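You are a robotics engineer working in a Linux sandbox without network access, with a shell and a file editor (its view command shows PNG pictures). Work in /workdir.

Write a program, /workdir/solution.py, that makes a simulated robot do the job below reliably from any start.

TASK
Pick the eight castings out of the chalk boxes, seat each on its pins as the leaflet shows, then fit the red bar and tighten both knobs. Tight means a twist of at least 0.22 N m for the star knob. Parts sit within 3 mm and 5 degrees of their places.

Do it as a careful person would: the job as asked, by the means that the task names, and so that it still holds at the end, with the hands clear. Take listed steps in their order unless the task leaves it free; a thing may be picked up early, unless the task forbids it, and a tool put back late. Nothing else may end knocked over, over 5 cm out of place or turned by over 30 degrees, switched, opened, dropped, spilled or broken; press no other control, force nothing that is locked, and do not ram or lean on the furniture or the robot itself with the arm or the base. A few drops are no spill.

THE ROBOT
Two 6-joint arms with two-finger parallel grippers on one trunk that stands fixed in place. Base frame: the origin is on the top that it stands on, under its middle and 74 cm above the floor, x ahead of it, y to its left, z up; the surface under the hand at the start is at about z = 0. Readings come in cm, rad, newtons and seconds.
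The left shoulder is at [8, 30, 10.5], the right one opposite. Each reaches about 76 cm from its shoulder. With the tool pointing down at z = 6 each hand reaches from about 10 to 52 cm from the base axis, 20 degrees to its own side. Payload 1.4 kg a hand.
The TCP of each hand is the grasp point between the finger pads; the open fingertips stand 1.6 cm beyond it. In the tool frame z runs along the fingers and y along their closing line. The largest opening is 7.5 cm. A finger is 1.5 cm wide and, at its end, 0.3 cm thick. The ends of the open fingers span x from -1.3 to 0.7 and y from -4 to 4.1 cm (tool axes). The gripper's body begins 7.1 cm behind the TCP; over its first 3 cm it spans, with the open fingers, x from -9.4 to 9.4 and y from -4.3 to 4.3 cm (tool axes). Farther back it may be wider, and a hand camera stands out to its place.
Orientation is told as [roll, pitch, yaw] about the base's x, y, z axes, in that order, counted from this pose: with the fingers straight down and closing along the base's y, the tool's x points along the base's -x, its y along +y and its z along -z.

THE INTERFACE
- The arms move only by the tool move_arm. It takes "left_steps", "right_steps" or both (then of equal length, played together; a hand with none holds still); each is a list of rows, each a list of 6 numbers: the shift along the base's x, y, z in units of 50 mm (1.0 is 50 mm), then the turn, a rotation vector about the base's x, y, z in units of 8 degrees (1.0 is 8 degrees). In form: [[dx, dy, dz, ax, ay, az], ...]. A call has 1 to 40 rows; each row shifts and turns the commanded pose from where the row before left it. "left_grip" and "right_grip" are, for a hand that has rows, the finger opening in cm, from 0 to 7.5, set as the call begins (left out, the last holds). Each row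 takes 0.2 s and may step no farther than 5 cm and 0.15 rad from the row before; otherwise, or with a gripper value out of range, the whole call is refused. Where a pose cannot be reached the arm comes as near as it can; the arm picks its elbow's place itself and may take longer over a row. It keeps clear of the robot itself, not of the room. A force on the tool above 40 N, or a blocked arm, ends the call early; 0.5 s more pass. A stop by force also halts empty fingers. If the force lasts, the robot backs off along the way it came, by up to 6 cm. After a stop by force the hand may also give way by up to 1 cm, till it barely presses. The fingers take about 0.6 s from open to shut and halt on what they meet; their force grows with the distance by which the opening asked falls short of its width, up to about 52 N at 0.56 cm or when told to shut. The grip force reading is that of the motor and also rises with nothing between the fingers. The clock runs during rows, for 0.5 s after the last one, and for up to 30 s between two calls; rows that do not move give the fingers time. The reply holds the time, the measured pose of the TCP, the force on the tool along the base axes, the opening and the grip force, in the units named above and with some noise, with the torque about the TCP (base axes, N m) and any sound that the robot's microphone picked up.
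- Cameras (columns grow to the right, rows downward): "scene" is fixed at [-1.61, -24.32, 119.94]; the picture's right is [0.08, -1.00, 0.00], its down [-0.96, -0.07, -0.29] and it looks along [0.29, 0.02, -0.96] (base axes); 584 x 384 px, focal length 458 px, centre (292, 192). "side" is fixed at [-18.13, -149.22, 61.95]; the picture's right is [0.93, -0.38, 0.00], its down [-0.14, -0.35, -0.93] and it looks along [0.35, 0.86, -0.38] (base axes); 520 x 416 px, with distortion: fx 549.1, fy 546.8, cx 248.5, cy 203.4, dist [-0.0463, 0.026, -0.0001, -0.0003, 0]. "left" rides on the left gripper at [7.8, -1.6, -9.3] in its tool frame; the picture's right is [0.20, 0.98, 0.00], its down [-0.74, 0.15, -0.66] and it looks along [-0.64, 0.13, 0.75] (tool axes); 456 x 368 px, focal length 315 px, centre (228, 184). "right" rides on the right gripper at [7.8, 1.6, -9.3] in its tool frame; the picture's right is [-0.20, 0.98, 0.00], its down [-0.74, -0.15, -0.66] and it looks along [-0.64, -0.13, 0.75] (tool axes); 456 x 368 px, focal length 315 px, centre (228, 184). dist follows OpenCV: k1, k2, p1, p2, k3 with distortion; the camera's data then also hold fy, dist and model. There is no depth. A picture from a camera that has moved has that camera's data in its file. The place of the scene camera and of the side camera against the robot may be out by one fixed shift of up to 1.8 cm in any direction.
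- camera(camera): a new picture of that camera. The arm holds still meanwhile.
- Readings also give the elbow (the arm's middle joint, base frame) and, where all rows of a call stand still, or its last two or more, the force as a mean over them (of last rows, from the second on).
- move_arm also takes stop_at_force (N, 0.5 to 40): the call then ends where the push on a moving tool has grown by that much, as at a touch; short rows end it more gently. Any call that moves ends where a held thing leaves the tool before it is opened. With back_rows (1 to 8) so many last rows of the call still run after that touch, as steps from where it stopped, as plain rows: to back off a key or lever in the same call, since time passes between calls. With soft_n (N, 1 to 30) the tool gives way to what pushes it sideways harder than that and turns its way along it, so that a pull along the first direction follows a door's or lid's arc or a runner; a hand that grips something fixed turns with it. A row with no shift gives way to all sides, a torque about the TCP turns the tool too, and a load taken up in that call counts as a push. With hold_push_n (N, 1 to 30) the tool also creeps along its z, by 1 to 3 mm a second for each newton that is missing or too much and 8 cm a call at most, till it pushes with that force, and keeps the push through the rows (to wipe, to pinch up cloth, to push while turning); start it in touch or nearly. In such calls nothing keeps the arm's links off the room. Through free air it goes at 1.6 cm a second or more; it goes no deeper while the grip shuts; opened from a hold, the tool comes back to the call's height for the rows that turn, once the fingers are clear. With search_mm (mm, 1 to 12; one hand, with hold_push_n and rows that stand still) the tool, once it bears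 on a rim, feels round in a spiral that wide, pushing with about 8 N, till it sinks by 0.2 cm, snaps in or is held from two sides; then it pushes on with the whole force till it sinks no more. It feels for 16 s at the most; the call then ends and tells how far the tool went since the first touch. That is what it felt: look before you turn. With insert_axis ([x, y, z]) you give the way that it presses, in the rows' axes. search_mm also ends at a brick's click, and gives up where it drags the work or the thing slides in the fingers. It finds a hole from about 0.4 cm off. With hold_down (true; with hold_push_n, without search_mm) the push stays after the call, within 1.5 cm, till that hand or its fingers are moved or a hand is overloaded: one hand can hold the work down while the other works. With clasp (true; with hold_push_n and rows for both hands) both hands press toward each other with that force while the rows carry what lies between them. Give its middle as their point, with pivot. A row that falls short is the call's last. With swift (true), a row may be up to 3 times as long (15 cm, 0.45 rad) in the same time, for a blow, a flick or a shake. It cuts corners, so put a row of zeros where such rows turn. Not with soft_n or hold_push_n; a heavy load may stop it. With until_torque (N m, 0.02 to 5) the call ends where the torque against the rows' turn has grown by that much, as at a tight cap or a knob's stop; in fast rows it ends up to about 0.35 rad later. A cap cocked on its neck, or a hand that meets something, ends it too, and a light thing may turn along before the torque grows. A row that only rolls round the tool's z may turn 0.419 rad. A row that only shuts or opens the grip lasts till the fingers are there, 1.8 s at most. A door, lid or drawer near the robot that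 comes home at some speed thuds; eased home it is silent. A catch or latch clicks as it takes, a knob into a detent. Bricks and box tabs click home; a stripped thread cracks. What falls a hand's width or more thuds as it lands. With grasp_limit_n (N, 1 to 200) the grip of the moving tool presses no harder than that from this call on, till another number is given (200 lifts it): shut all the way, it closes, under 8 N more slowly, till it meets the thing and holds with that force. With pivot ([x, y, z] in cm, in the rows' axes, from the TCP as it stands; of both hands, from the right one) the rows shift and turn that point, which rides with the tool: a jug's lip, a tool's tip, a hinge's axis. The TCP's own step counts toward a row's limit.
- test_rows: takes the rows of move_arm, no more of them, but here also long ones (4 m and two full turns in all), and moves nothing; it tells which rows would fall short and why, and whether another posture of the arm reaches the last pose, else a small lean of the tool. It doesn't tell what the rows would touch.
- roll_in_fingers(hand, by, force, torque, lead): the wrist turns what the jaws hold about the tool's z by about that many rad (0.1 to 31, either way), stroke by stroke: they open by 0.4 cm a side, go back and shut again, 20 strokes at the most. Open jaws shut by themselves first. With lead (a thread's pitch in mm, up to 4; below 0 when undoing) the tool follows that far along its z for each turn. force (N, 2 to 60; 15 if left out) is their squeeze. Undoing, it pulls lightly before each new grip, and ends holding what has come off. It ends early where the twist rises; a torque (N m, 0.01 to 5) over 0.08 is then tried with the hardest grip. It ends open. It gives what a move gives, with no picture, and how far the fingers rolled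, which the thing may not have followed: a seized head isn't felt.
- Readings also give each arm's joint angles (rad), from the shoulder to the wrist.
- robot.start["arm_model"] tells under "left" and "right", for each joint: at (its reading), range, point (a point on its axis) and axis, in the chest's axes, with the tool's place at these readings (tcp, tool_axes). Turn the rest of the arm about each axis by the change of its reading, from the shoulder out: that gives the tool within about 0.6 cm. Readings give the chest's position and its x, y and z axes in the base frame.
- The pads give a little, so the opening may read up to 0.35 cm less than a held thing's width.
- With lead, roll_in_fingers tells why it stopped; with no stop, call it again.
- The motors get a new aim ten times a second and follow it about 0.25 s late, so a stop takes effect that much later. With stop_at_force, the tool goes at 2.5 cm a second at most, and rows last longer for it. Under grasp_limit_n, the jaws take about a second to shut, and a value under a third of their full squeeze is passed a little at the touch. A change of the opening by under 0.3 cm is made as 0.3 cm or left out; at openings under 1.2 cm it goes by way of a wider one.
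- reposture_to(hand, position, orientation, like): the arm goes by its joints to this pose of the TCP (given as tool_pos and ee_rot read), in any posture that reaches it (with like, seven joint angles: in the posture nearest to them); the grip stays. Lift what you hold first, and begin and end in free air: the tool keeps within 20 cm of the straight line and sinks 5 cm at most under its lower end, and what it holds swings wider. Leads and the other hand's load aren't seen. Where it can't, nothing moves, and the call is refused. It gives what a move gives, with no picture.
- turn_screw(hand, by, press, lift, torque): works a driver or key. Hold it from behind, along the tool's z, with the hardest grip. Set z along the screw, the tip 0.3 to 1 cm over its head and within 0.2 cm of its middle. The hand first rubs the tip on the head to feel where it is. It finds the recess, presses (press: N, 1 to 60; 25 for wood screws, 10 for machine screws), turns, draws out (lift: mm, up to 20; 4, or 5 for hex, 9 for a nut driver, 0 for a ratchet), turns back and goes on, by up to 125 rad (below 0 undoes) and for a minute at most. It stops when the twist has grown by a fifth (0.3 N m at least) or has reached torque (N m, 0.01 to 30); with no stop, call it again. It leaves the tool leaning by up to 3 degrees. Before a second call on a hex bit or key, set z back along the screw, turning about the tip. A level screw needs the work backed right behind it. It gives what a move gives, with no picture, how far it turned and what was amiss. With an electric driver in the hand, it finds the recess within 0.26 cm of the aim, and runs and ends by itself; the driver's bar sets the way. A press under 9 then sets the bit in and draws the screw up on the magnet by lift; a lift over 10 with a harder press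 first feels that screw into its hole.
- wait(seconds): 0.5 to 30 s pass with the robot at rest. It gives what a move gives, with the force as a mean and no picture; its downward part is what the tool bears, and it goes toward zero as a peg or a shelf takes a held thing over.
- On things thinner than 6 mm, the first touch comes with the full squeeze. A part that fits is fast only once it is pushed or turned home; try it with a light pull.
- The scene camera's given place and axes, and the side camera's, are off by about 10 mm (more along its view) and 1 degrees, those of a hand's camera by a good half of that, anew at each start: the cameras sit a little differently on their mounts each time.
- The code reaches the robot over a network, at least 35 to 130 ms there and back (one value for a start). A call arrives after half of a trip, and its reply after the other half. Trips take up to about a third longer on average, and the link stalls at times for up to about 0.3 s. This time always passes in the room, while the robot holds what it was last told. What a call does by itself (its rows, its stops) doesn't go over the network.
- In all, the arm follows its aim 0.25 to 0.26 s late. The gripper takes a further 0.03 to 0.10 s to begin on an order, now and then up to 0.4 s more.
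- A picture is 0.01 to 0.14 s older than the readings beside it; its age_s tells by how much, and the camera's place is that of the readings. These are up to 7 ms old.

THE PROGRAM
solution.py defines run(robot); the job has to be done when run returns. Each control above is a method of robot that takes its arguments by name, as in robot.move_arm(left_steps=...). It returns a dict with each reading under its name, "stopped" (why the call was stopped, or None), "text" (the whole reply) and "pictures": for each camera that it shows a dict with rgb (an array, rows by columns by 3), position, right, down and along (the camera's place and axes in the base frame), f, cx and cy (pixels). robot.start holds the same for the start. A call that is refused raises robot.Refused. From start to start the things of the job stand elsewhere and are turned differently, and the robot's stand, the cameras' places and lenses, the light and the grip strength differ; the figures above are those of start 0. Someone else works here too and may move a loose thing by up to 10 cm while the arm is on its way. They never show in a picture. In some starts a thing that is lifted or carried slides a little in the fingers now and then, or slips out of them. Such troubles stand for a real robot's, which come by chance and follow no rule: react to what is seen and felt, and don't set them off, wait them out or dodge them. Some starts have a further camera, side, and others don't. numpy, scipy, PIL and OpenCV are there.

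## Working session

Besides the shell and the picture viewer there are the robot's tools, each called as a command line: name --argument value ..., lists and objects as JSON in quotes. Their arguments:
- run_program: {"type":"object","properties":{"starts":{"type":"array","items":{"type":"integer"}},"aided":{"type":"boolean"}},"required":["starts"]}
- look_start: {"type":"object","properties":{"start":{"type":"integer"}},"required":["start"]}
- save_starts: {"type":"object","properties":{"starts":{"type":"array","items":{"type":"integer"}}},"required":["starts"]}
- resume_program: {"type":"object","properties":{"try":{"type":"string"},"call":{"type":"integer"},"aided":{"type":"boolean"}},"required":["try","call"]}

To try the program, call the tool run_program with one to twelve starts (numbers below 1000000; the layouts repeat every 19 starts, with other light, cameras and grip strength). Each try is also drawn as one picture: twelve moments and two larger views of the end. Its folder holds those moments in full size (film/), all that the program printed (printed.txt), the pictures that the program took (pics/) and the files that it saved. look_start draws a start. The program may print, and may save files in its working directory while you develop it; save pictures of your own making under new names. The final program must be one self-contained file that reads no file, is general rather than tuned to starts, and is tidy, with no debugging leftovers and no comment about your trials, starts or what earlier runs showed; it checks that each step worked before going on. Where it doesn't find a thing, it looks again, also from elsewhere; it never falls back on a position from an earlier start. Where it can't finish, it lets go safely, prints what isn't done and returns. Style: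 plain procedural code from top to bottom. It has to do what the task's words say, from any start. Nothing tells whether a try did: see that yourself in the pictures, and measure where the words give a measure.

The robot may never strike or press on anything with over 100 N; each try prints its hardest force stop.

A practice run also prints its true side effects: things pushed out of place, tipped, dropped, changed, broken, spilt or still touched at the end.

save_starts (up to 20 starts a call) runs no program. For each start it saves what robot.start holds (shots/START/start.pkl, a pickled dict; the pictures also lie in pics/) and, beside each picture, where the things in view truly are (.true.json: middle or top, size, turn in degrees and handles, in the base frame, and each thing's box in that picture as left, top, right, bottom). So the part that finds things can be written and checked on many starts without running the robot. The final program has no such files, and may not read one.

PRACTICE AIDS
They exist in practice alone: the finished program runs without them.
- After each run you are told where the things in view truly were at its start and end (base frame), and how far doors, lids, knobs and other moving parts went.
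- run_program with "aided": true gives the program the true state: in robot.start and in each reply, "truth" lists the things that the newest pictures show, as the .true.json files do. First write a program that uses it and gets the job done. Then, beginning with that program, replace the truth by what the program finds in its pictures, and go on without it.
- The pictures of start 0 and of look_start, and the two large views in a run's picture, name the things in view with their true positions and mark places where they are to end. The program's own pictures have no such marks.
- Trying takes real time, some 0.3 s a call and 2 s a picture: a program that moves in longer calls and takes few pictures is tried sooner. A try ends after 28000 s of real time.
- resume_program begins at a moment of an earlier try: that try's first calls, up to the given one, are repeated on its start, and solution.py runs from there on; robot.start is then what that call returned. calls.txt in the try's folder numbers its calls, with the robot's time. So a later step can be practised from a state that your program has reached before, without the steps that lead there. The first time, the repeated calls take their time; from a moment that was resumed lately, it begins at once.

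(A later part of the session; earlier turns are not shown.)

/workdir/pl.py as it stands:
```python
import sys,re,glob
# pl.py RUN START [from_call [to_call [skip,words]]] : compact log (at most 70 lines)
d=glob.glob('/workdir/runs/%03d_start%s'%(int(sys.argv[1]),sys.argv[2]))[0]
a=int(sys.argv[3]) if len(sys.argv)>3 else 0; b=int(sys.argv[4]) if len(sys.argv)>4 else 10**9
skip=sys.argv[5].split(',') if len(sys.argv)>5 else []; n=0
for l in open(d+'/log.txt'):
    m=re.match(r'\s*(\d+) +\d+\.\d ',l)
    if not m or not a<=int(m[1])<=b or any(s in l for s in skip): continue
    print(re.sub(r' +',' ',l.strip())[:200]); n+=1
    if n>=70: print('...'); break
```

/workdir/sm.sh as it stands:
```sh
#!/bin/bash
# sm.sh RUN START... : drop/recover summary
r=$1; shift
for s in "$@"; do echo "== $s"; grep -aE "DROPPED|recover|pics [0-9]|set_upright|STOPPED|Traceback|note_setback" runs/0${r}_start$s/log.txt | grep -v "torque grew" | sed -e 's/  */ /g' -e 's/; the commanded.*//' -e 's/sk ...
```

```bash
cd /workdir; for s in 209 210 211 212 213 214 221 222 224 225 226; do W=150 N=14 ./sm.sh 15 $s | cut -c1-150 | head -14; done; cat t_plan.py | head -50
```

```text
== 209
== 210
 101 261.5 STOPPED stopped in row 21 (right hand): the held thing left the tool
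 103 264.7 recover drop link <36.97 -28.73 0.00 yaw -0.4 tilt 0.0> 18.00
 114 281.8 pics 31 found True [ 37. -28.3 4.19] 22 TRUE [37.6, -28.2, 4.4] y-93 t23
 115 281.8 set_upright drop link {side=right grip=<0.20 0.00 1.70 yaw 0.0 tilt 0.0> sk0.0,0.0 width=1.65 cost=2.81 stand=<33.35 -51.22 1.12 yaw 15.0 t
 137 337.7 pics 38 found True [ 33.8 -50.86 0.92] 3 TRUE [34.4, -50.7, 1.0] y-88 t0
 153 368.7 STOPPED stopped in row 7 (right hand): the held thing left the tool
 156 372.1 recover drop link <37.07 -28.54 0.00 yaw 0.3 tilt 0.0> 18.00
 167 389.0 pics 48 found True [ 37.2 -28.68 2.54] 5 TRUE [37.7, -28.6, 2.8] y-91 t0
== 211
 329 664.5 note_setback left knob {side=right grip=43 spot=None turn=5.76 spare=2.00}
 336 681.1 recover left knob <17.90 0.50 0.01 yaw -3.5 tilt 0.0> 0.00
 344 697.3 pics 97 found True [18.81 0.03 1.24] 56 TRUE [18.8, -0.3, 1.5] y56 t59 [52.9, -56.5, 1.4] y111 t0
 345 697.3 set_upright left knob {side=left grip=<-0.13 -0.48 2.97 yaw -105.0 tilt 30.0> sk0.0,0.0 width=3.71 cost=2.04 stand=<19.00 -3.00 -0.10 yaw 1
 368 760.8 pics 104 found True [19.51 -2.66 1.06] 1 TRUE [19.4, -2.9, 1.4] y135 t0 [52.9, -56.5, 1.4] y111 t0
== 212
== 213
== 214
 26 110.9 note_setback far steering arm {side=left grip=3 spot=None turn=0.00 spare=2.00}
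 320 622.8 recover left knob <60.60 -33.20 0.00 yaw 0.0 tilt 0.0> 0.00
 328 635.5 pics 91 found False [ 62.11 -35.38 0.6 ] 54 TRUE [12.5, 40.2, 1.4] y-178 t0 [38.0, -19.4, 1.4] y-25 t0
 343 702.2 recover left knob <13.20 40.40 0.00 yaw 0.0 tilt 0.0> 0.00
 489 1094.4 recover right knob <60.60 -33.20 0.00 yaw 0.0 tilt 0.0> 0.00
 497 1107.2 pics 126 found False [ 62.16 -35.31 0.61] 54 TRUE [12.5, 40.2, 1.4] y-178 t0 [27.0, 35.8, 6.0] y-17 t0
== 221
 125 278.7 note_setback far caliper bracket {side=left grip=4 spot=None turn=0.00 spare=2.00}
 332 646.5 STOPPED stopped in row 9 (left hand): the held thing left the tool
 334 649.6 recover red bar <43.61 21.91 0.00 yaw 50.4 tilt 0.0> 18.00
 345 669.6 pics 94 found True [47.4 21.67 1.59] 8 TRUE [47.5, 22.2, 2.0] y-103 t8
== 222
 437 960.5 recover right knob <68.40 -38.80 0.00 yaw 0.0 tilt 0.0> 0.00
 445 969.8 pics 105 found False [ 64.75 -42.19 2.34] 81 TRUE [29.1, 39.9, 1.4] y-80 t0 [32.0, 30.8, 6.0] y80 t0
== 224
 338 696.2 note_setback left knob {side=left grip=203 spot=None turn=0.26 spare=2.00}
 458 1013.1 STOPPED stopped in row 10 (right hand): the held thing left the tool
 460 1016.6 recover right knob <51.03 -32.57 0.00 yaw -11.7 tilt 0.0> 18.00
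 471 1033.7 pics 113 found True [ 49.37 -26.28 1.13] 179 TRUE [32.0, 10.8, 6.0] y-74 t0 [48.5, -27.2, 1.4] y163 t180
 479 1060.5 pics 117 found True [ 49.39 -26.34 1.11] 179 TRUE [32.0, 10.8, 6.0] y-74 t0 [48.5, -27.2, 1.4] y163 t180
 480 1060.5 set_upright right knob {side=right grip=<0.32 0.63 -0.01 yaw 60.0 tilt 45.0> sk0.0,0.0 width=1.50 cost=20.50 stand=<42.50 -28.88 2.00 yaw 
 503 1119.7 pics 123 found True [ 42.48 -27.75 1.52] 91 TRUE [32.0, 10.8, 6.0] y-74 t0 [41.8, -28.3, 1.7] y-17 t90
 504 1119.7 set_upright right knob {side=right grip=<0.84 -0.48 2.36 yaw 150.0 tilt 75.0> sk0.0,0.0 width=3.81 cost=12.36 stand=<38.89 -36.29 0.39 yaw
 526 1176.0 pics 129 found True [ 41.2 -36.05 1.27] 90 TRUE [32.0, 10.8, 6.0] y-74 t0 [40.2, -36.7, 1.7] y-76 t90
 527 1176.0 set_upright right knob {side=right grip=<2.38 -0.00 2.14 yaw 90.0 tilt 90.0> sk0.0,0.0 width=1.03 cost=15.50 stand=<39.21 -42.21 0.24 yaw 
 548 1236.4 pics 135 found True [ 40.38 -42.16 1.03] 56 TRUE [32.0, 10.8, 6.0] y-74 t0 [39.2, -42.7, 1.5] y-100 t58
 549 1236.4 set_upright right knob {side=right grip=<0.68 0.18 2.81 yaw -165.0 tilt 45.0> sk0.0,0.0 width=3.72 cost=3.04 stand=<36.65 -47.80 0.07 yaw 
 571 1290.7 pics 142 found True [ 36.56 -47.73 0.8 ] 1 TRUE [32.0, 10.8, 6.0] y-74 t0 [35.1, -48.3, 1.4] y-169 t0
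== 225
 167 380.6 note_setback near caliper bracket {side=left grip=4 spot=<13.00 51.00 0.00 yaw -15.0 tilt 0.0> turn=0.00 spare=2.00}
 171 386.1 recover near caliper bracket <29.80 59.14 -0.12 yaw 42.8 tilt 0.0> 0.00
 179 402.9 pics 54 found True [38.91 60.85 0.64] 2 TRUE [40.8, 59.7, 1.0] y-47 t0
 374 742.3 note_setback left knob {side=left grip=203 spot=None turn=1.31 spare=2.00}
== 226
 231 476.8 STOPPED stopped in row 29 (left hand): the held thing left the tool
 233 479.9 recover near steering arm <29.28 29.15 0.00 yaw -126.7 tilt 0.0> 18.00
 244 497.6 pics 63 found True [36.18 30.09 2.06] 90 TRUE [37.1, 29.8, 2.1] y164 t90
 252 522.3 pics 67 found True [36.14 30.12 1.91] 88 TRUE [37.1, 29.8, 2.1] y164 t90
 253 522.3 set_upright near steering arm {side=left grip=<-1.91 1.83 1.00 yaw -15.0 tilt 90.0> sk0.0,0.0 width=2.00 cost=6.59 stand=<33.63 2.76 1.72 y
 276 580.8 pics 73 found True [35.41 3.56 0.8 ] 0 TRUE [35.6, 3.6, 1.0] y26 t0
 378 752.4 STOPPED stopped in row 8 (left hand): the held thing left the tool
 378 752.4 note_setback left knob {side=left grip=203 spot=None turn=1.83 spare=2.00}
 380 755.5 recover left knob <38.11 58.58 0.00 yaw 19.1 tilt 0.0> 18.00
 391 770.9 pics 106 found True [38.62 58.6 0.87] 0 TRUE [40.3, 58.2, 1.4] y136 t0 [51.8, 2.5, 1.4] y167 t0
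import sol
from sol import *
import pickle,time,truth,sys
from t_app import TN
from vis import save,grid
np.set_printoptions(precision=2,suppress=True,linewidth=170)
sol.note_bare_table=lambda *a:None; sol.scene_picture=lambda job:None
M={n:casting_model(n) for n in NESTS}; M['red bar']=bar_model(); M['left knob']=knob_model('left knob',1); M['right knob']=knob_model('right knob',-1)
JY={0:(32,-25),1:(31,-26),2:(31,-25),3:(32,9),4:(32,-5),5:(27,20),6:(27,-9),7:(32,5),8:(31,-15),9:(32,25),10:(32.3,-25),11:(27,14),12:(32,25),13:(32,19),14:(32,-25),15:(32,-5),16:(27,21),17:(27,29),18:(32,-16)}
JIG=jig_model()
def setup(s):
    T=truth.things(s); job=dict(models=M,belief=np.zeros(29),places={},leaflet=None); job['jig seen']=True; job["jig"]=JIG
    p=prepared(pickle.load(open(f'shots/{s}/start.pkl','rb'))['pictures']['scene'])
    job['belief'][:4]=*JY[s],0,1.2
    job['leaflet']=np.array([[JY[s][0]+24,JY[s][1]-21],[JY[s][0]+24,JY[s][1]+21]],float)
    l=spot_leaflet(p,jig_of(job['belief']))
    if l is not None and norm(l[0]-l[1])>36: job['leaflet']=l
    job['bare']=np.zeros(MAP[1],bool); job['bare'][140:380,200:640]=True
    for n in NESTS:
        x=[t for t in T if t['name']==TN[n]]
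        if not x: continue
        b=M[n]['bosses']; mid=((b[:,:2]+b[:,2:3]).max(0)+(b[:,:2]-b[:,2:3]).min(0))/2
        job['places'][n]=flat(*x[0]['centre'][:2],(x[0]['yaw']+90)*DEG)@shift(*-mid)
    x=[t for t in T if 'bar' in t['name']][0]; job['places']['red bar']=flat(*x['centre'][:2],x['yaw']*DEG)
    for n,x in zip(('right knob','left knob'),sorted([t for t in T if 'knob' in t['name']],key=lambda t:t['centre'][1])): job['places'][n]=flat(*x['centre'][:2],x['yaw']*DEG)
    return job
for s in ([int(a) for a in sys.argv[1:]] or range(19)) if __name__=='__main__' else []:
    job=setup(s); out=[]; t=time.time()
    for n in M:
        if n not in job['places']: out.append('?'); continue
        o=''
        for k in range(4):
            p=plan_move(job,n)
            if p is None: o+='FAIL(%s %s)'%(n,job['places'][n][:2,3]); break
            g=p['grip']; o+=p['side'][0].upper()+'%d/%.1f'%(M[n]['leans'][g]/DEG,abs(M[n]['costs'][g]-(abs(M[n]['leans'][g]-6*DEG)/.35)**2))
            room=[leeway(job,p['side'],(U@M[n]['grips'][g])[None])[0] for U in (job['places'][n],p['spot'] if p['spot'] is not None else jig_of(job['belief'])@M[n]['nest']@turn(z=p['turn']))]
            if min(room)<0.01: o+='!%.3f,%.3f'%tuple(room)
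            if p['spot'] is None: break
            job['places'][n]=p['spot']; o+='>'
        out.append(o); job['places'][n]=jig_of(job['belief'])@M[n]['nest']
    print(s,round(time.time()-t),' '.join(out),flush=True)
```

```bash
cd /workdir; python pl.py 15 211 316 329 | cut -c1-170; echo; python pl.py 15 224 325 338 | cut -c1-170
```

```text
316 627.1 drive l 6 err [-0.07 0.1 -0.32] dq [ 0.17 0.25 0.1 0.12 -0.32 0.01] F [5.5, -3.8, 0.1] Mz 0.04 gap 3.33
316 627.1 => True
316 627.1 set_down left <19.00 0.00 0.00 yaw -15.0 tilt 0.0>
317 632.7 drive l 22 err [ 0.01 0.18 -0.11] dq [ 0.33 -0.33 0.5 -0.21 -0.26 0. ] F [1.6, -3.0, 0.9] Mz 0.01 gap 3.33
318 632.7 look #92 <18.04 3.61 6.04 yaw -74.9 tilt 38.1>
318 632.7 match left knob 0.63 seen 0.59 d [-1.11 0.34 10.3 ] [-0.06 -0.15 0.09]
318 632.7 match left knob 0.78 seen 0.76 d [-1.42 -0.95 0.78] [-0.53 0.88 -0.05]
318 632.7 hold True [-0.65 16.29 -0.45] [-0.26 -0.13 0.51] TRUE [18.9, 1.3, 5.6] y44 t1 [52.9, -56.5, 1.4] y111 t0
319 637.2 drive l 15 err [-0.05 0.13 -0.13] dq [ 0.01 0. -0.03 0.53 -0. -0.21] F [1.4, -4.2, 0.3] Mz 0.04 gap 3.33
320 639.4 drive l 5 err [-0.04 0.16 -0.01] dq [ 0.03 -0.4 0.05 0.6 0.1 -0.01] F [-0.9, 3.0, -0.4] Mz -0.04 gap 3.33
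320 639.4 let_go left 5.33
321 640.4 fingers 5.3 gap 5.33 force 0.0
322 643.4 drive l 9 err [ 0.1 -0.07 0.17] dq [ 0.32 -0.24 0.08 -0.42 -0.39 -0.18] F [-2.1, -1.0, -1.9] Mz 0.05 gap 5.33
322 643.4 find left knob
322 643.4 plan left knob <18.96 0.18 0.08 yaw -14.9 tilt 0.3> {side=right grip=3 spot=None turn=0.52 spare=2.00} lean 0 cost 0.1
323 649.8 drive l 24 err [0.1 0.06 0.08] dq [-0.32 0.37 -0.54 0.36 0.07 -0.91] F [-0.1, -3.3, -3.3] Mz -0.03 gap 5.33
324 656.4 drive r 27 err [-0.52 0.12 -0.21] dq [-0.14 0.15 0.68 -0.44 2.07 0.13] F [1.1, -0.4, 1.4] Mz 0.05 gap 7.47
325 656.4 look #93 <16.52 0.79 9.52 yaw -15.0 tilt 2.0>
325 656.4 recognise left knob [18.96 0.18 1.58] 12
325 656.4 match left knob 0.83 seen 1.00 d [-0.04 -0.04 -3.43] [ 0.24 -0.14 0.07]
325 656.4 => True
325 656.4 => True
325 656.4 plan left knob <17.90 0.50 0.01 yaw -3.5 tilt 0.0> {side=right grip=43 spot=None turn=5.76 spare=2.00} lean 0 cost 0.1
325 656.4 pick right left knob 43 2.00
326 657.9 fingers 5.4 gap 5.48 force 0.0
327 662.8 drive r 11 err [ 0.05 -0. -0.1 ] dq [-0.15 -0.02 0.25 -0.33 0.23 0.32] F [-1.5, -4.5, -0.3] Mz -0.03 gap 5.48
328 662.8 look #94 <17.90 0.48 6.68 yaw 56.7 tilt 0.3>
328 662.8 match left knob 0.49 seen 1.00 d [-0.08 0.03 10.69] [ 0.08 -0.18 -0.3 ]
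329 664.5 drive r 2 err [ 0.1 0.04 -0.06] dq [ 0.05 0.15 -0.1 -0.1 -0.3 0.19] F [0.4, 1.0, -2.9] Mz -0.01 gap 5.48
329 664.5 => False
329 664.5 note_setback left knob {side=right grip=43 spot=None turn=5.76 spare=2.00}
329 664.5 find left knob
329 664.5 plan left knob <17.90 0.50 0.01 yaw -3.5 tilt 0.0> {side=right grip=83 spot=None turn=4.71 spare=2.00} lean 0 cost 0.1

325 673.1 drive r 3 err [-0.02 -0.02 0.31] dq [ 0.05 -0.85 0.43 -0.33 -0.13 0.03] F [-0.1, 0.2, -1.6] Mz -0.03 gap 1.37
325 673.1 => True
325 673.1 => True
325 673.1 let_go right 3.37
326 674.1 fingers 3.4 gap 3.37 force 0.0
327 676.5 drive r 6 err [ 0.09 0.02 -0.22] dq [ 0.05 0.16 0.29 -0.48 -0.22 0.13] F [-0.1, 0.9, -3.5] Mz -0.07 gap 3.37
327 676.5 check_off right red bar
328 678.1 fingers 7.5 gap 7.45 force 0.0
329 678.1 look #93 <32.28 -7.02 11.31 yaw 91.3 tilt 23.6>
329 678.1 jig n 484 0.92 [ 0.39 -0.08 -0.29] [ 0.1 -0.2 -0.02]
329 678.1 match red bar 0.97 seen 0.56 d [0.14 0.57 0.11] [-0.16 0.04 0.19]
329 678.1 TRUE [32.0, -5.1, 5.0] y90 t0
329 678.1 => True
329 678.1 CHECKPOINT install red bar
329 678.1 CHECKPOINT install left knob
329 678.1 find left knob
329 678.1 plan left knob <41.80 14.20 0.00 yaw 0.0 tilt 0.0> None
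330 683.3 drive r 17 err [ 0.05 -0.04 -0.04] dq [ 0.16 0.15 -0.02 -0.06 -0.23 -0.03] F [-0.2, -0.1, -1.2] Mz -0.01 gap 7.45
331 686.9 drive l 12 err [-0.12 -0.06 -0.06] dq [-0.15 -0.33 0.62 -0.39 -0.01 -0.04] F [-5.4, 1.9, -1.8] Mz 0.07 gap 7.5
332 686.9 look #94 <39.82 14.97 9.61 yaw -24.0 tilt 0.1>
332 686.9 recognise left knob [41.8 14.2 1.5] 12
332 686.9 match left knob 0.80 seen 1.00 d [ -0.06 0.15 -19.57] [-0.06 0.11 0.1 ]
332 686.9 => True
332 686.9 => True
332 686.9 plan left knob <40.58 15.15 0.03 yaw -19.5 tilt 0.0> {side=left grip=203 spot=None turn=0.26 spare=2.00} lean 0 cost 0.1
332 686.9 pick left left knob 203 2.00
333 688.4 fingers 5.4 gap 5.4 force 0.0
334 692.4 drive l 9 err [-0.05 0.25 -0.16] dq [0.21 0.1 0.29 0. 0.21 0.11] F [3.3, -0.7, 0.6] Mz 0.06 gap 5.4
335 692.4 look #95 <40.52 15.51 6.60 yaw -79.2 tilt 0.4>
335 692.4 match left knob 0.75 seen 1.00 d [ 0.01 -0.12 0.41] [0.25 0.07 0.09]
336 694.5 drive l 3 err [-0. 0.02 -0.04] dq [ 0.06 0.03 0.05 0.01 -0.16 -0.4 ] F [0.9, 0.2, 0.6] Mz 0.06 gap 5.4
337 694.5 look #96 <40.82 15.21 4.72 yaw -79.5 tilt 0.1>
337 694.5 match left knob 0.71 seen 1.00 d [-0.1 -0.04 0.68] [-0.1 -0.09 -0.08]
338 696.2 drive l 2 err [ 0.07 -0.08 -0.03] dq [-0.1 -0.01 0.07 -0.31 0.1 0.04] F [0.9, -0.2, -2.3] Mz 0.04 gap 5.4
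338 696.2 => False
338 696.2 note_setback left knob {side=left grip=203 spot=None turn=0.26 spare=2.00}
338 696.2 find left knob
338 696.2 plan left knob <40.86 15.09 0.05 yaw -19.2 tilt 0.0> {side=left grip=203 spot=None turn=0.26 spare=2.00} lean 0 cost 0.1
```

```bash
cd /workdir; python pl.py 15 225 160 167 | cut -c1-170; echo; python pl.py 15 225 366 374 | cut -c1-170; echo;  python pl.py 15 214 23 26 | cut -c1-170 | tail -8; python pl.py 15 221 121 125 | cut -c1-170 | tail -8;  python pl.py 15 218 52 56 | cut -c1-170 | tail -8
```

```text
160 366.6 drive r 14 err [ 0.03 0.21 -0.11] dq [-0.06 0.01 0.15 0.14 -0.13 0.94] F [3.7, 2.2, -1.8] Mz 0.01 gap 6.4
161 366.6 scene #48
161 366.6 survey {'red bar': '<44.50 27.00 0.00 yaw 88.0 tilt 0.0>', 'near steering arm': '<15.72 71.18 0.00 yaw -161.4 tilt 0.0>', 'near caliper bracket': '<30.54 59.58 
161 366.6 plan near caliper bracket <30.54 59.58 0.00 yaw 42.0 tilt 0.0> None
162 375.2 drive l 16 err [-0.3 -0.66 -0.71] dq [-0.25 0.12 1.78 -0.1 -0.1 0.03] F [-3.1, -3.3, -1.8] Mz 0.0 gap 7.5
163 375.2 look #49 <28.95 57.27 8.92 yaw 50.1 tilt 1.8>
163 375.2 recognise near caliper bracket [30.54 59.58 1.5 ] 12
163 375.2 match near caliper bracket 1.00 seen 1.00 d [0.37 0.46 0.26] [ 0.09 0.02 -0.21]
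163 375.2 match near caliper bracket 0.67 seen 1.00 d [-0.02 -0.43 0.33] [-0.11 -0.01 -0.23]
163 375.2 match wishbone 0.77 seen 0.85 d [ 0.23 -0.8 -0.31] [-0.04 -0.1 0.34]
163 375.2 match wishbone 0.59 seen 1.00 d [-0.01 0.37 -0.81] [0.09 0.11 0.38]
163 375.2 match wishbone 0.59 seen 1.00 d [ 0.04 0.36 -0.26] [0.09 0.07 0.38]
163 375.2 match near caliper bracket 0.52 seen 0.69 d [-0.02 0.22 -2.34] [-0.02 -0.02 0.3 ]
163 375.2 match wishbone 0.65 seen 1.00 d [-0.26 -0.81 -0.33] [-0.11 -0.11 0.33]
163 375.2 match near steering arm 0.54 seen 0.79 d [-0.03 0.04 2.96] [ 0.11 0.18 -0.14]
163 375.2 match near steering arm 0.67 seen 0.49 d [ 0. -0.05 -0.28] [-0.05 0.04 -0.05]
163 375.2 match near steering arm 0.61 seen 0.67 d [-0.07 -0.12 -1.74] [-0.01 0.01 -0.11]
163 375.2 match near hub carrier 1.00 seen 0.33 d [-0.12 -0.15 -0.54] [ 0.02 -0.06 0.05]
163 375.2 => True
163 375.2 => True
164 375.2 scene #50
164 375.2 plan near caliper bracket <29.80 59.14 -0.12 yaw 42.8 tilt 0.0> {side=left grip=4 spot=<13.00 51.00 0.00 yaw -15.0 tilt 0.0> turn=0.00 spare=2.00} lean 8 cost 0
164 375.2 pick left near caliper bracket 4 2.00
165 378.9 drive l 6 err [ 0.13 0.1 -0.05] dq [-0.12 0.32 -0.33 -0.04 0.17 0.12] F [3.0, 2.5, -0.1] Mz 0.09 gap 7.5
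166 378.9 look #51 <28.24 58.55 6.02 yaw 42.8 tilt 8.0>
166 378.9 match near caliper bracket 0.22 seen 0.95 d [ 0.03 0.32 -5.81] [ 1.98 -1.99 -0.15]
167 380.6 drive l 2 err [-0.08 0.02 -0.01] dq [ 0.14 -0.27 0.38 -0.3 -0.07 -0.16] F [0.2, -0.4, -1.8] Mz 0.07 gap 7.5
167 380.6 => False
167 380.6 note_setback near caliper bracket {side=left grip=4 spot=<13.00 51.00 0.00 yaw -15.0 tilt 0.0> turn=0.00 spare=2.00}
167 380.6 find near caliper bracket
167 380.6 plan near caliper bracket <29.80 59.14 -0.12 yaw 42.8 tilt 0.0> None

366 727.4 drive r 22 err [-0.05 -0.09 0.17] dq [-0.28 -0.48 0.22 -0.29 0.07 -1. ] F [0.5, 0.6, -3.0] Mz -0.05 gap 7.5
367 730.8 drive l 11 err [-0.29 -0.19 0.04] dq [-0.12 -0.61 0.6 0.22 -0.12 -0.21] F [-2.8, -2.3, -1.7] Mz 0.02 gap 7.48
368 730.8 look #110 <32.54 43.35 9.70 yaw -60.3 tilt 0.3>
368 730.8 recognise left knob [33.8 41.8 1.5] 12
368 730.8 match left knob 0.70 seen 1.00 d [ -0.04 -0.02 -24.94] [-0.53 -0.81 -0. ]
368 730.8 match left knob 0.37 seen 1.00 d [ -0. -0.06 -31.17] [0.08 0.71 0.22]
368 730.8 => False
369 734.8 drive l 13 err [-0.13 -0.3 -0. ] dq [-0.54 -0.14 0.11 0.42 0.01 0.46] F [1.9, 0.7, 0.8] Mz -0.03 gap 7.48
370 734.8 look #111 <24.70 37.62 16.92 yaw 23.1 tilt 9.7>
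370 734.8 recognise left knob [33.8 41.8 1.5] 17
370 734.8 match left knob 0.97 seen 1.00 d [ 0.01 -0.05 -25.4 ] [ 0.36 -0.34 0.12]
370 734.8 => True
370 734.8 => True
370 734.8 plan left knob <33.90 41.51 0.01 yaw -25.4 tilt 0.0> {side=left grip=203 spot=None turn=1.31 spare=2.00} lean 0 cost 0.1
370 734.8 pick left left knob 203 2.00
371 736.2 fingers 5.4 gap 5.48 force 0.1
372 740.6 drive l 16 err [-0.16 -0. -0.19] dq [ 0.08 -0.18 0.65 -0.44 -0.03 0.16] F [0.1, 0.1, 1.5] Mz 0.03 gap 5.48
373 740.6 look #112 <33.83 41.52 6.60 yaw -85.1 tilt 0.2>
373 740.6 match left knob 0.69 seen 1.00 d [ 0.06 -0.05 -0.1 ] [ 0.09 0.52 -0.04]
374 742.3 drive l 2 err [-0.01 -0.03 0.01] dq [-0.13 -0.02 0.04 0.04 0.16 -0.06] F [0.2, 0.0, -1.2] Mz 0.03 gap 5.48
374 742.3 => False
374 742.3 note_setback left knob {side=left grip=203 spot=None turn=1.31 spare=2.00}
374 742.3 find left knob
374 742.3 plan left knob <33.90 41.51 0.01 yaw -25.4 tilt 0.0> {side=left grip=83 spot=None turn=4.45 spare=2.00} lean 0 cost 0.1

24 109.0 drive l 5 err [ 0.02 -0.04 -0.04] dq [ 0.01 -0.09 0.27 -0.36 -0.02 -0.08] F [-0.2, -0.5, 1.7] Mz 0.01 gap 7.51
25 109.0 look #10 <23.92 -12.61 6.04 yaw 30.4 tilt 0.1>
25 109.0 match far steering arm 0.00 seen 0.98 d [ 0. 0. -4.88] [-1.15 1.23 0. ]
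26 110.9 drive l 2 err [ 0.03 0.13 -0.1 ] dq [ 0.11 -0.29 0.74 -0.4 0.02 -0.15] F [-4.0, 5.6, -2.1] Mz 0.0 gap 7.51
26 110.9 => False
26 110.9 note_setback far steering arm {side=left grip=3 spot=None turn=0.00 spare=2.00}
26 110.9 find far steering arm
26 110.9 plan far steering arm <22.43 -12.86 0.04 yaw 2.4 tilt 0.0> {side=left grip=24 spot=None turn=0.00 spare=2.00} lean 8 cost 0.6
123 277.0 drive l 5 err [ 0.09 -0.07 -0.01] dq [ 0.08 0.02 -0. -0.2 0.12 -0.08] F [0.4, -3.4, 1.5] Mz 0.06 gap 7.49
124 277.0 look #38 <12.30 11.05 6.26 yaw -98.7 tilt 7.9>
124 277.0 match far caliper bracket 0.33 seen 1.00 d [-0.06 -0.11 -6.96] [ 2.08 -0.48 -0.1 ]
125 278.7 drive l 2 err [ 0.11 -0. 0.02] dq [ 0.28 -0.16 0.06 -0.13 -0.01 -0.23] F [-0.8, -0.2, -2.2] Mz 0.09 gap 7.49
125 278.7 => False
125 278.7 note_setback far caliper bracket {side=left grip=4 spot=None turn=0.00 spare=2.00}
125 278.7 find far caliper bracket
125 278.7 plan far caliper bracket <12.58 9.43 0.18 yaw -98.6 tilt 0.0> {side=left grip=5 spot=None turn=0.00 spare=2.00} lean 16 cost 0.2
54 177.7 drive l 4 err [-0.01 0.08 0.06] dq [-0.05 0.14 -0.24 0.12 0.16 -0.03] F [0.4, -0.2, 1.2] Mz 0.03 gap 7.46
55 177.7 look #18 <9.35 52.45 6.18 yaw -5.7 tilt 7.8>
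55 177.7 match far hub carrier 0.08 seen 1.00 d [0.01 0.04 4.92] [ 1.23 -0.27 -0. ]
56 179.5 drive l 2 err [ 0.05 -0.12 -0.06] dq [-0.24 -0.11 0.25 -0.02 0.05 0.11] F [1.1, -0.1, -2.0] Mz 0.03 gap 7.46
56 179.5 => False
56 179.5 note_setback far hub carrier {side=left grip=4 spot=None turn=0.00 spare=2.00}
56 179.5 find far hub carrier
56 179.5 plan far hub carrier <9.95 51.48 0.11 yaw -0.6 tilt 0.0> {side=left grip=43 spot=None turn=0.00 spare=2.00} lean 0 cost 0.1
```

```bash
cd /workdir; cat dv.py; python - <<'E'
import subprocess,cv2,numpy as np
ims=[]
for run,ns in (('15_211','92 93 94'),('15_224','94 95 96'),('15_225','110 111 112')):
    subprocess.run(f'Z=1 python dv.py {run} {ns}',shell=True); ims.append(cv2.imread('v/a.png'))
cv2.imwrite('v/a.png',np.vstack(ims))
E
python pl.py 15 211 329 336 | cut -c1-170 | head -30
```

```text
from sol import *
import pickle,glob,sys,os
from vis import save,grid
np.set_printoptions(precision=2,suppress=True,linewidth=200)
M={n:casting_model(n) for n in NESTS}; M['bar']=M['red bar']=bar_model(); M['knob']=M['left knob']=knob_model('left knob',1); M['right knob']=knob_model('right knob',-1)
def rundir(r): return glob.glob('/workdir/runs/%03d_start%s'%(int(str(r).split('_')[0]),str(r).split('_')[1] if '_' in str(r) else '*'))[0]
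def load(r,n):
    d=pickle.load(open(rundir(r)+'/d/%03d.pkl'%n,'rb')); p=prepared(d); p.update(d)
    if 'tool' in d: p['hidden']=finger_mask(p,p['tool'],p['gap'])
    return p
def fits(r):
    out=[]
    try:
        with open(rundir(r)+'/d/fits.pkl','rb') as f:
            while True: out.append(pickle.load(f))
    except (EOFError,FileNotFoundError): return out
def draw(p,z=2,fl=()):
    im=cv2.resize(p['rgb'],None,fx=z,fy=z,interpolation=cv2.INTER_CUBIC)
    cv2.drawContours(im,cv2.findContours((cv2.resize(p['hidden'],None,fx=z,fy=z)>.5).astype(np.uint8),cv2.RETR_LIST,cv2.CHAIN_APPROX_NONE)[0],-1,(80,80,255),1)
    for m,T,c in fl:
        for u in project(p,T,edges_of(m,p,T)[:,0]): cv2.circle(im,(int(u[0]*z*4),int(u[1]*z*4)),3,c,-1,cv2.LINE_AA,2)
    cv2.putText(im,str(p.get('n','')),(5,20),0,.7,(255,255,0),2); return im
if __name__=='__main__':
    r=sys.argv[1]; F=fits(r); ims=[]; ns=[int(a) for a in sys.argv[2:]]; z=float(os.environ.get('Z',1.5 if len(ns)<=4 else 1.1))
    for n in ns:
        p=load(r,n); f=[x for x in F if x[0]==n]; f=sorted(f,key=lambda x:-x[4])[:1] if len(f)>3 else f[-1:]
        ims.append(draw(p,z,[(M[x[1]],p['pose']@x[3],(0,255,0)) for x in f]))
    H=max(i.shape[0] for i in ims);W=max(i.shape[1] for i in ims)
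    save('a',grid([np.pad(i,((0,H-i.shape[0]),(0,W-i.shape[1]),(0,0))) for i in ims],min(len(ims),2 if len(ns)<=4 else 3)))
329 664.5 drive r 2 err [ 0.1 0.04 -0.06] dq [ 0.05 0.15 -0.1 -0.1 -0.3 0.19] F [0.4, 1.0, -2.9] Mz -0.01 gap 5.48
329 664.5 => False
329 664.5 note_setback left knob {side=right grip=43 spot=None turn=5.76 spare=2.00}
329 664.5 find left knob
329 664.5 plan left knob <17.90 0.50 0.01 yaw -3.5 tilt 0.0> {side=right grip=83 spot=None turn=4.71 spare=2.00} lean 0 cost 0.1
330 665.9 fingers 7.5 gap 7.47 force 0.0
331 669.1 drive r 10 err [ 0.06 0.07 -0.17] dq [-0.12 0.18 0.12 -0.34 0.16 0.27] F [1.4, 3.3, -0.2] Mz -0.03 gap 7.47
332 669.1 look #95 <18.83 -1.33 9.47 yaw 116.6 tilt 0.2>
332 669.1 recognise left knob [17.9 0.5 1.51] 12
332 669.1 match left knob 0.31 seen 1.00 d [-0.07 0.03 -8.27] [-0.53 0.03 -0.11]
332 669.1 => False
333 670.3 fingers 7.5 gap 7.51 force 0.2
334 675.7 drive r 21 err [-0.33 -0.15 0.26] dq [ 0.38 0.09 -0.43 0.3 -2.05 -0.63] F [1.1, -0.3, -1.6] Mz -0.04 gap 7.47
335 681.1 drive l 21 err [ 0.04 -0. 0.02] dq [ 0.12 -0.42 0.28 -0.37 -0.1 -0.21] F [1.3, -2.1, 2.4] Mz -0.04 gap 7.51
336 681.1 look #96 <14.23 9.56 16.93 yaw -68.1 tilt 10.6>
336 681.1 recognise left knob [17.9 0.5 1.51] 17
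336 681.1 match left knob 0.73 seen 1.00 d [ 0.11 0.06 -15.31] [ 0.21 -0.96 -0.08]
336 681.1 => False
336 681.1 recover left knob <17.90 0.50 0.01 yaw -3.5 tilt 0.0> 0.00
```

View /workdir/v/a.png

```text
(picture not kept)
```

```bash
cd /workdir; cat src/20_edges.py
```

```text
# ---------------------------------------------------------------- pictures and edges

def prepared(picture):
    """Adds the given camera pose and the channels that the finders work on."""
    rgb = picture["rgb"].astype(np.float32)
    axes = Rotation.from_matrix(np.c_[picture["right"], picture["down"], picture["along"]])
    given = shift(*picture["position"])
    given[:3, :3] = axes.as_matrix()
    red, green, blue, shade = (cv2.GaussianBlur(np.log(channel + 30), (0, 0), 0.7)
                               for channel in (*cv2.split(rgb), rgb.mean(2)))
    return dict(picture, given=given, pose=given, colour=rgb, shade=shade, red=red - green, blue=blue - red,
                mauve=(red + blue) / 2 - green, hidden=np.zeros_like(shade))


def project(pic, T, points):
    """The pixels of points of a thing whose pose is T."""
    p = apply(inv(pic["pose"]) @ T, points)
    return p[..., :2] / np.maximum(p[..., 2:], 0.1) * pic["f"] + [pic["cx"], pic["cy"]]


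def on_plane(pic, camera, pixels, z):
    """Where the rays of these pixels meet the plane at height z, and how far off that is."""
    rays = at_height((pixels - [pic["cx"], pic["cy"]]) / pic["f"], 1.0) @ camera[:3, :3].T
    depth = (z - camera[2, 3]) / np.minimum(rays[..., 2], -1e-3)
    return camera[:2, 3] + rays[..., :2] * depth[..., None], depth


def sample(image, pixels):
    if not pixels.size:
        return np.zeros(pixels.shape[:-1], np.float32)
    uv = (pixels.reshape(-1, pixels.shape[-2], 2) - 0.5).astype(np.float32)
    values = [cv2.remap(image, uv[i:i + 30000], None, cv2.INTER_LINEAR, borderMode=cv2.BORDER_REPLICATE)
              for i in range(0, len(uv), 30000)]
    return np.concatenate(values).reshape(pixels.shape[:-1] + image.shape[2:])


def in_sight(pic, pixels):
    rows, columns = pic["hidden"].shape
    inside = ((pixels > 2) & (pixels < [columns - 2, rows - 2])).all(-1)
    return inside & (sample(pic["hidden"], pixels) < 0.5)


def edge_points(points, along, brighter):
    """Edge model: each point with a step along its edge and a step toward the brighter side."""
    return np.stack([points, points + 0.02 * along, points + 0.02 * brighter], 1)


def level_edges(xy, z, brighter):
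    return edge_points(at_height(xy, z), at_height(brighter[:, ::-1] * [-1, 1], 0.0), at_height(brighter, 0.0))


def edge_pixels(pic, T, edges):
    uv = project(pic, T, edges)
    normal = (uv[:, 1] - uv[:, 0])[:, ::-1] * [-1, 1]
    normal *= (np.sign((normal * (uv[:, 2] - uv[:, 0])).sum(1)) / (norm(normal, axis=1) + 1e-9))[:, None]
    return uv[:, 0], normal


def best_shift(pic, channel, edges, T, shifts, blur=1.5):
    """Of T moved by each of these shifts, the pose whose edges match best, and its score."""
    image = cv2.GaussianBlur(pic[channel], (0, 0), blur)
    normal = edge_pixels(pic, T, edges)[1] * blur
    uv = project(pic, T, edges[:, 0] + shifts[:, None])
    slope = sample(image, uv + normal) - sample(image, uv - normal)
    score = (np.tanh(slope / 0.12) * in_sight(pic, uv)).mean(1)
    return T @ shift(*shifts[score.argmax()]), score.max()


def linearised(function, v):
    value = function(v)
    return value, np.stack([(function(v + 1e-3 * d) - value) / 1e-3 for d in np.eye(len(v))], 1)


def solve(residuals, v, steps, soft):
    """Gauss-Newton steps on robustly weighted pixel errors and a unit prior: result and covariance."""
    for _ in range(steps):
        r, jacobian = linearised(residuals, v)
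        weighted = jacobian.T / (1 + (r / soft) ** 2) * PIXEL_WEIGHT
        covariance = inv(weighted @ jacobian + np.eye(len(v)))
        v = v - covariance @ (weighted @ r + v)
    return v, covariance


def fit_edges(pic, channel, edges, prior, spread, start=None, reaches=(6, 4, 2.5, 1.5)):
    """The pose near the prior that lays the model on the picture's edges.

    spread is the prior's uncertainty as a twist. The result also has the pose's covariance, the
    share of the model that is in sight, and the share of that which lies on edges.
    """
    v = np.zeros(6) if start is None else untwist(inv(prior) @ start) / spread
    for reach in reaches:
        uv, normal = edge_pixels(pic, prior @ twist(v * spread), edges)
        steps = np.arange(-reach - 1, reach + 1.1, 0.25)
        profile = sample(pic[channel], uv[:, None] + steps[:, None] * normal[:, None])
        slope, steps = profile[:, 8:] - profile[:, :-8], steps[4:-4]
        pick = (slope * np.exp(-0.5 * (steps / reach) ** 2)).argmax(1)
        seen = in_sight(pic, uv)
        good = seen & (slope[np.arange(len(uv)), pick] > 0.06) & (abs(steps[pick]) < reach)
        goal = ((uv + steps[pick, None] * normal) * normal).sum(1)

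        def errors(v):
            return ((project(pic, prior @ twist(v * spread), edges[:, 0]) * normal).sum(1) - goal)[good]

        v, covariance = solve(errors, v, 3, reach / 3)
    good[good] = abs(errors(v)) < 1.0
    return dict(pose=prior @ twist(v * spread), covariance=covariance * np.outer(spread, spread),
                good=good, seen=seen.mean(), match=good.sum() / max(seen.sum(), 25))


def grid_of(*spans):
    """All points of a grid, each axis given as (half width, step)."""
    axes = [np.arange(-half, half + 1e-6, step) for half, step in spans]
    return np.stack(np.meshgrid(*axes, indexing="ij"), -1).reshape(-1, len(spans))
```

```bash
cd /workdir; cat hooks.py | cut -c1-200 | head -90; cat ed.py; cat build.sh
```

```text
# development only: wraps the functions of sol.py with tracing
import pickle as _pk, time as _tm, os as _os, traceback as _tb
np.set_printoptions(precision=2,suppress=True,linewidth=200)
_S=dict(n=0,t=0.,pic=0,depth=0,calls=0,job=None)
_os.makedirs('d',exist_ok=True)
_out=open('log.txt','w')
def _p(*a): print('%4d %6.1f'%(_S['calls'],_S['t']),'  '*_S['depth']+' '.join(str(x) for x in a),flush=True,file=_out)
def _fmt(x):
    if isinstance(x,np.ndarray) and x.shape==(4,4): return '<%.2f %.2f %.2f yaw %.1f tilt %.1f>'%(*x[:3,3],yaw_of(x if x[2,2]>0 else x@DOWN)/DEG,tilt_of(x if x[2,2]>0 else x@DOWN)/DEG)
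    if isinstance(x,dict):
        if 'robot' in x or 'shade' in x: return ''
        if 'command' in x: return x['side']
        if 'relief' in x: return x['name']
        return '{'+' '.join('%s=%s'%(k,_fmt(v)) for k,v in x.items() if k not in('covariance','good'))+'}'
    if isinstance(x,(float,np.floating)): return '%.2f'%x
    if isinstance(x,list): return ''
    if isinstance(x,tuple): return '('+' '.join(_fmt(v) for v in x)+')'
    if isinstance(x,np.ndarray): return str(x).replace('\n','') if x.size<12 else ''
    return str(x)
def _trace(name,enter=True):
    f=globals().get(name)
    if f is None: return
    def g(*a,**k):
        if enter: _p(name,*[_fmt(x) for x in a]); _S['depth']+=1
        try: r=f(*a,**k)
        finally:
            if enter: _S['depth']-=1
        if r is not None or not enter: _p('=>' if enter else name,_fmt(r))
        return r
    globals()[name]=g
class _Robot:
    def __init__(s,r): s.r=r; s.start=r.start; s.Refused=r.Refused
    def __getattr__(s,n):
        f=getattr(s.r,n)
        def g(**k):
            r=f(**k); _S['calls']+=1
            if 'time_s' in r: _S['t']=r['time_s']
            if r.get('stopped'): _p('STOPPED',r['stopped'])
            if n not in('move_arm','camera'): _p(n)
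            elif n=='move_arm':
                ex=[l for l in r['text'].split('\n') if l and not l.startswith(('left_','right_','time_s','chest','left joints','right joints','stops so far'))]
                if ex: _p('TEXT',' | '.join(ex)[:400])
            _S['last']=r
            if 'truth' in r and n=='camera': _S['truth']=r['truth']
            return r
        return g
_drive=drive
def drive(job,arm,path,rest=2,touching=False,**k):
    q0=arm['q'].copy(); r=_drive(job,arm,path,rest,touching,**k); s=arm['side']
    e=tool_of(job,arm)[:3,3]-pose_at(job['belief'],s,path[-1])[:3,3]
    _p('drive',s[0],len(path),'err',e,'dq',np.degrees(arm['q']-path[-1]),'F',_S['last'][s+'_wrist_force'],'Mz',_S['last'][s+'_torque'][2],'gap',arm['gap'])
    _S.setdefault('moves',[]).append((s,q0,np.array(path),arm['q'].copy(),arm['command'].copy(),touching))
    return r
_look=look
def look(job,arm):
    p=_look(job,arm); _S['pic']+=1; p['n']=_S['pic']; _p('look #%d'%p['n'],_fmt(p['tool']))
    _pk.dump({k:v for k,v in p.items() if k not in('colour','shade','red','blue','hidden')}|dict(belief=job['belief'].copy(),mount=arm['mount'],places=dict(job['places']),call=_S['calls']),open('d/%03
    return p
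_scene=scene_picture
def scene_picture(job):
    p=_scene(job); _S['pic']+=1; p['n']=_S['pic']; _p('scene #%d'%p['n'])
    _pk.dump({k:v for k,v in p.items() if k not in('colour','shade','red','blue')}|dict(belief=job['belief'].copy()),open('d/%03d.pkl'%p['n'],'wb'))
    return p
_mn=match_near
def match_near(pic,model,T,*a,**k):
    f=_mn(pic,model,T,*a,**k); d=untwist(inv(T)@f['pose'])
    if f['match']>.5 or a[0]!=.25:
        _p('match',_fmt(model),'%.2f seen %.2f'%(f['match'],f['seen']),'d',np.degrees(d[:3]),d[3:])
    with open('d/fits.pkl','ab') as o: _pk.dump((pic.get('n'),model['name'],inv(pic['pose'])@T,inv(pic['pose'])@f['pose'],f['match']),o)
    return f
_learn=learn
def learn(job,pic,place,fit):
    d=untwist(inv(place(job['belief']))@fit['pose']); r=_learn(job,pic,place,fit)
    if place is jig_of: _p('jig n',fit['count'],'%.2f'%fit['match'],np.degrees(d[:3]),d[3:])
    return r
_sv=survey
def survey(job,pic):
    _sv(job,pic); _p('survey',{n:_fmt(T) for n,T in job['places'].items() if n not in job['sure']},'leaflet',_fmt(job['leaflet']))
_cal=calibrate
def calibrate(job,arm,n):
    r=_cal(job,arm,n); _p('calibrated',r,job['belief'][:4],np.degrees(job['belief'][ARM_AT[arm['side']]]),untwist(inv(arm['given_mount'])@arm['mount'])); return r
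_pm=plan_move
def plan_move(job,name,*a,**k):
    r=_pm(job,name,*a,**k); m=job['models'][name]
    _p('plan',name,_fmt(job['places'][name]),_fmt(r),'' if r is None else 'lean %d cost %.1f'%(m['leans'][r['grip']]/DEG,m['costs'][r['grip']])); return r
_sf=set_fingers
def set_fingers(job,arm,opening,**k):
    _sf(job,arm,opening,**k); _p('fingers %.1f'%opening,'gap',arm['gap'],'force',_S['last'][arm['side']+'_grasp_force'])
_TN={'far steering arm':'left-hand steering arm','far hub carrier':'right-hand hub carrier','drop link':'drop link','far caliper bracket':'right-hand caliper bracket','near caliper bracket':'left-hand
def _true(m): return ' '.join('%s y%d t%d'%(t['centre'],t['yaw'],t['tilt']) for t in _S.get('truth',[]) if t['name']==_TN[m['name']])
def sub(p,*pairs):
    p='/workdir/src/'+p; s=open(p).read()
    for a,b in zip(pairs[::2],pairs[1::2]):
        assert a in s,(p,a); s=s.replace(a,b)
    open(p,'w').write(s)
def func(p,name,new):
    import re
    p='/workdir/src/'+p; s=open(p).read()
    m=re.search(r'^def %s\(.*?(?=^def |^# -----|\Z)'%name,s,re.S|re.M); assert m,(p,name)
    tail=s[m.end():]
    s=s[:m.start()]+(new.strip('\n')+('\n\n\n' if tail else '\n') if new else '')+tail
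    open(p,'w').write(s)
#!/bin/bash
# ./build.sh [extra.py] : sol.py = the program; solution.py = program + tracing (+ experiment)
cd /workdir; cat src/*.py > sol.py; cat sol.py hooks.py $1 > solution.py; python -m pyflakes sol.py 2>/dev/null; python -c "import sol"
```

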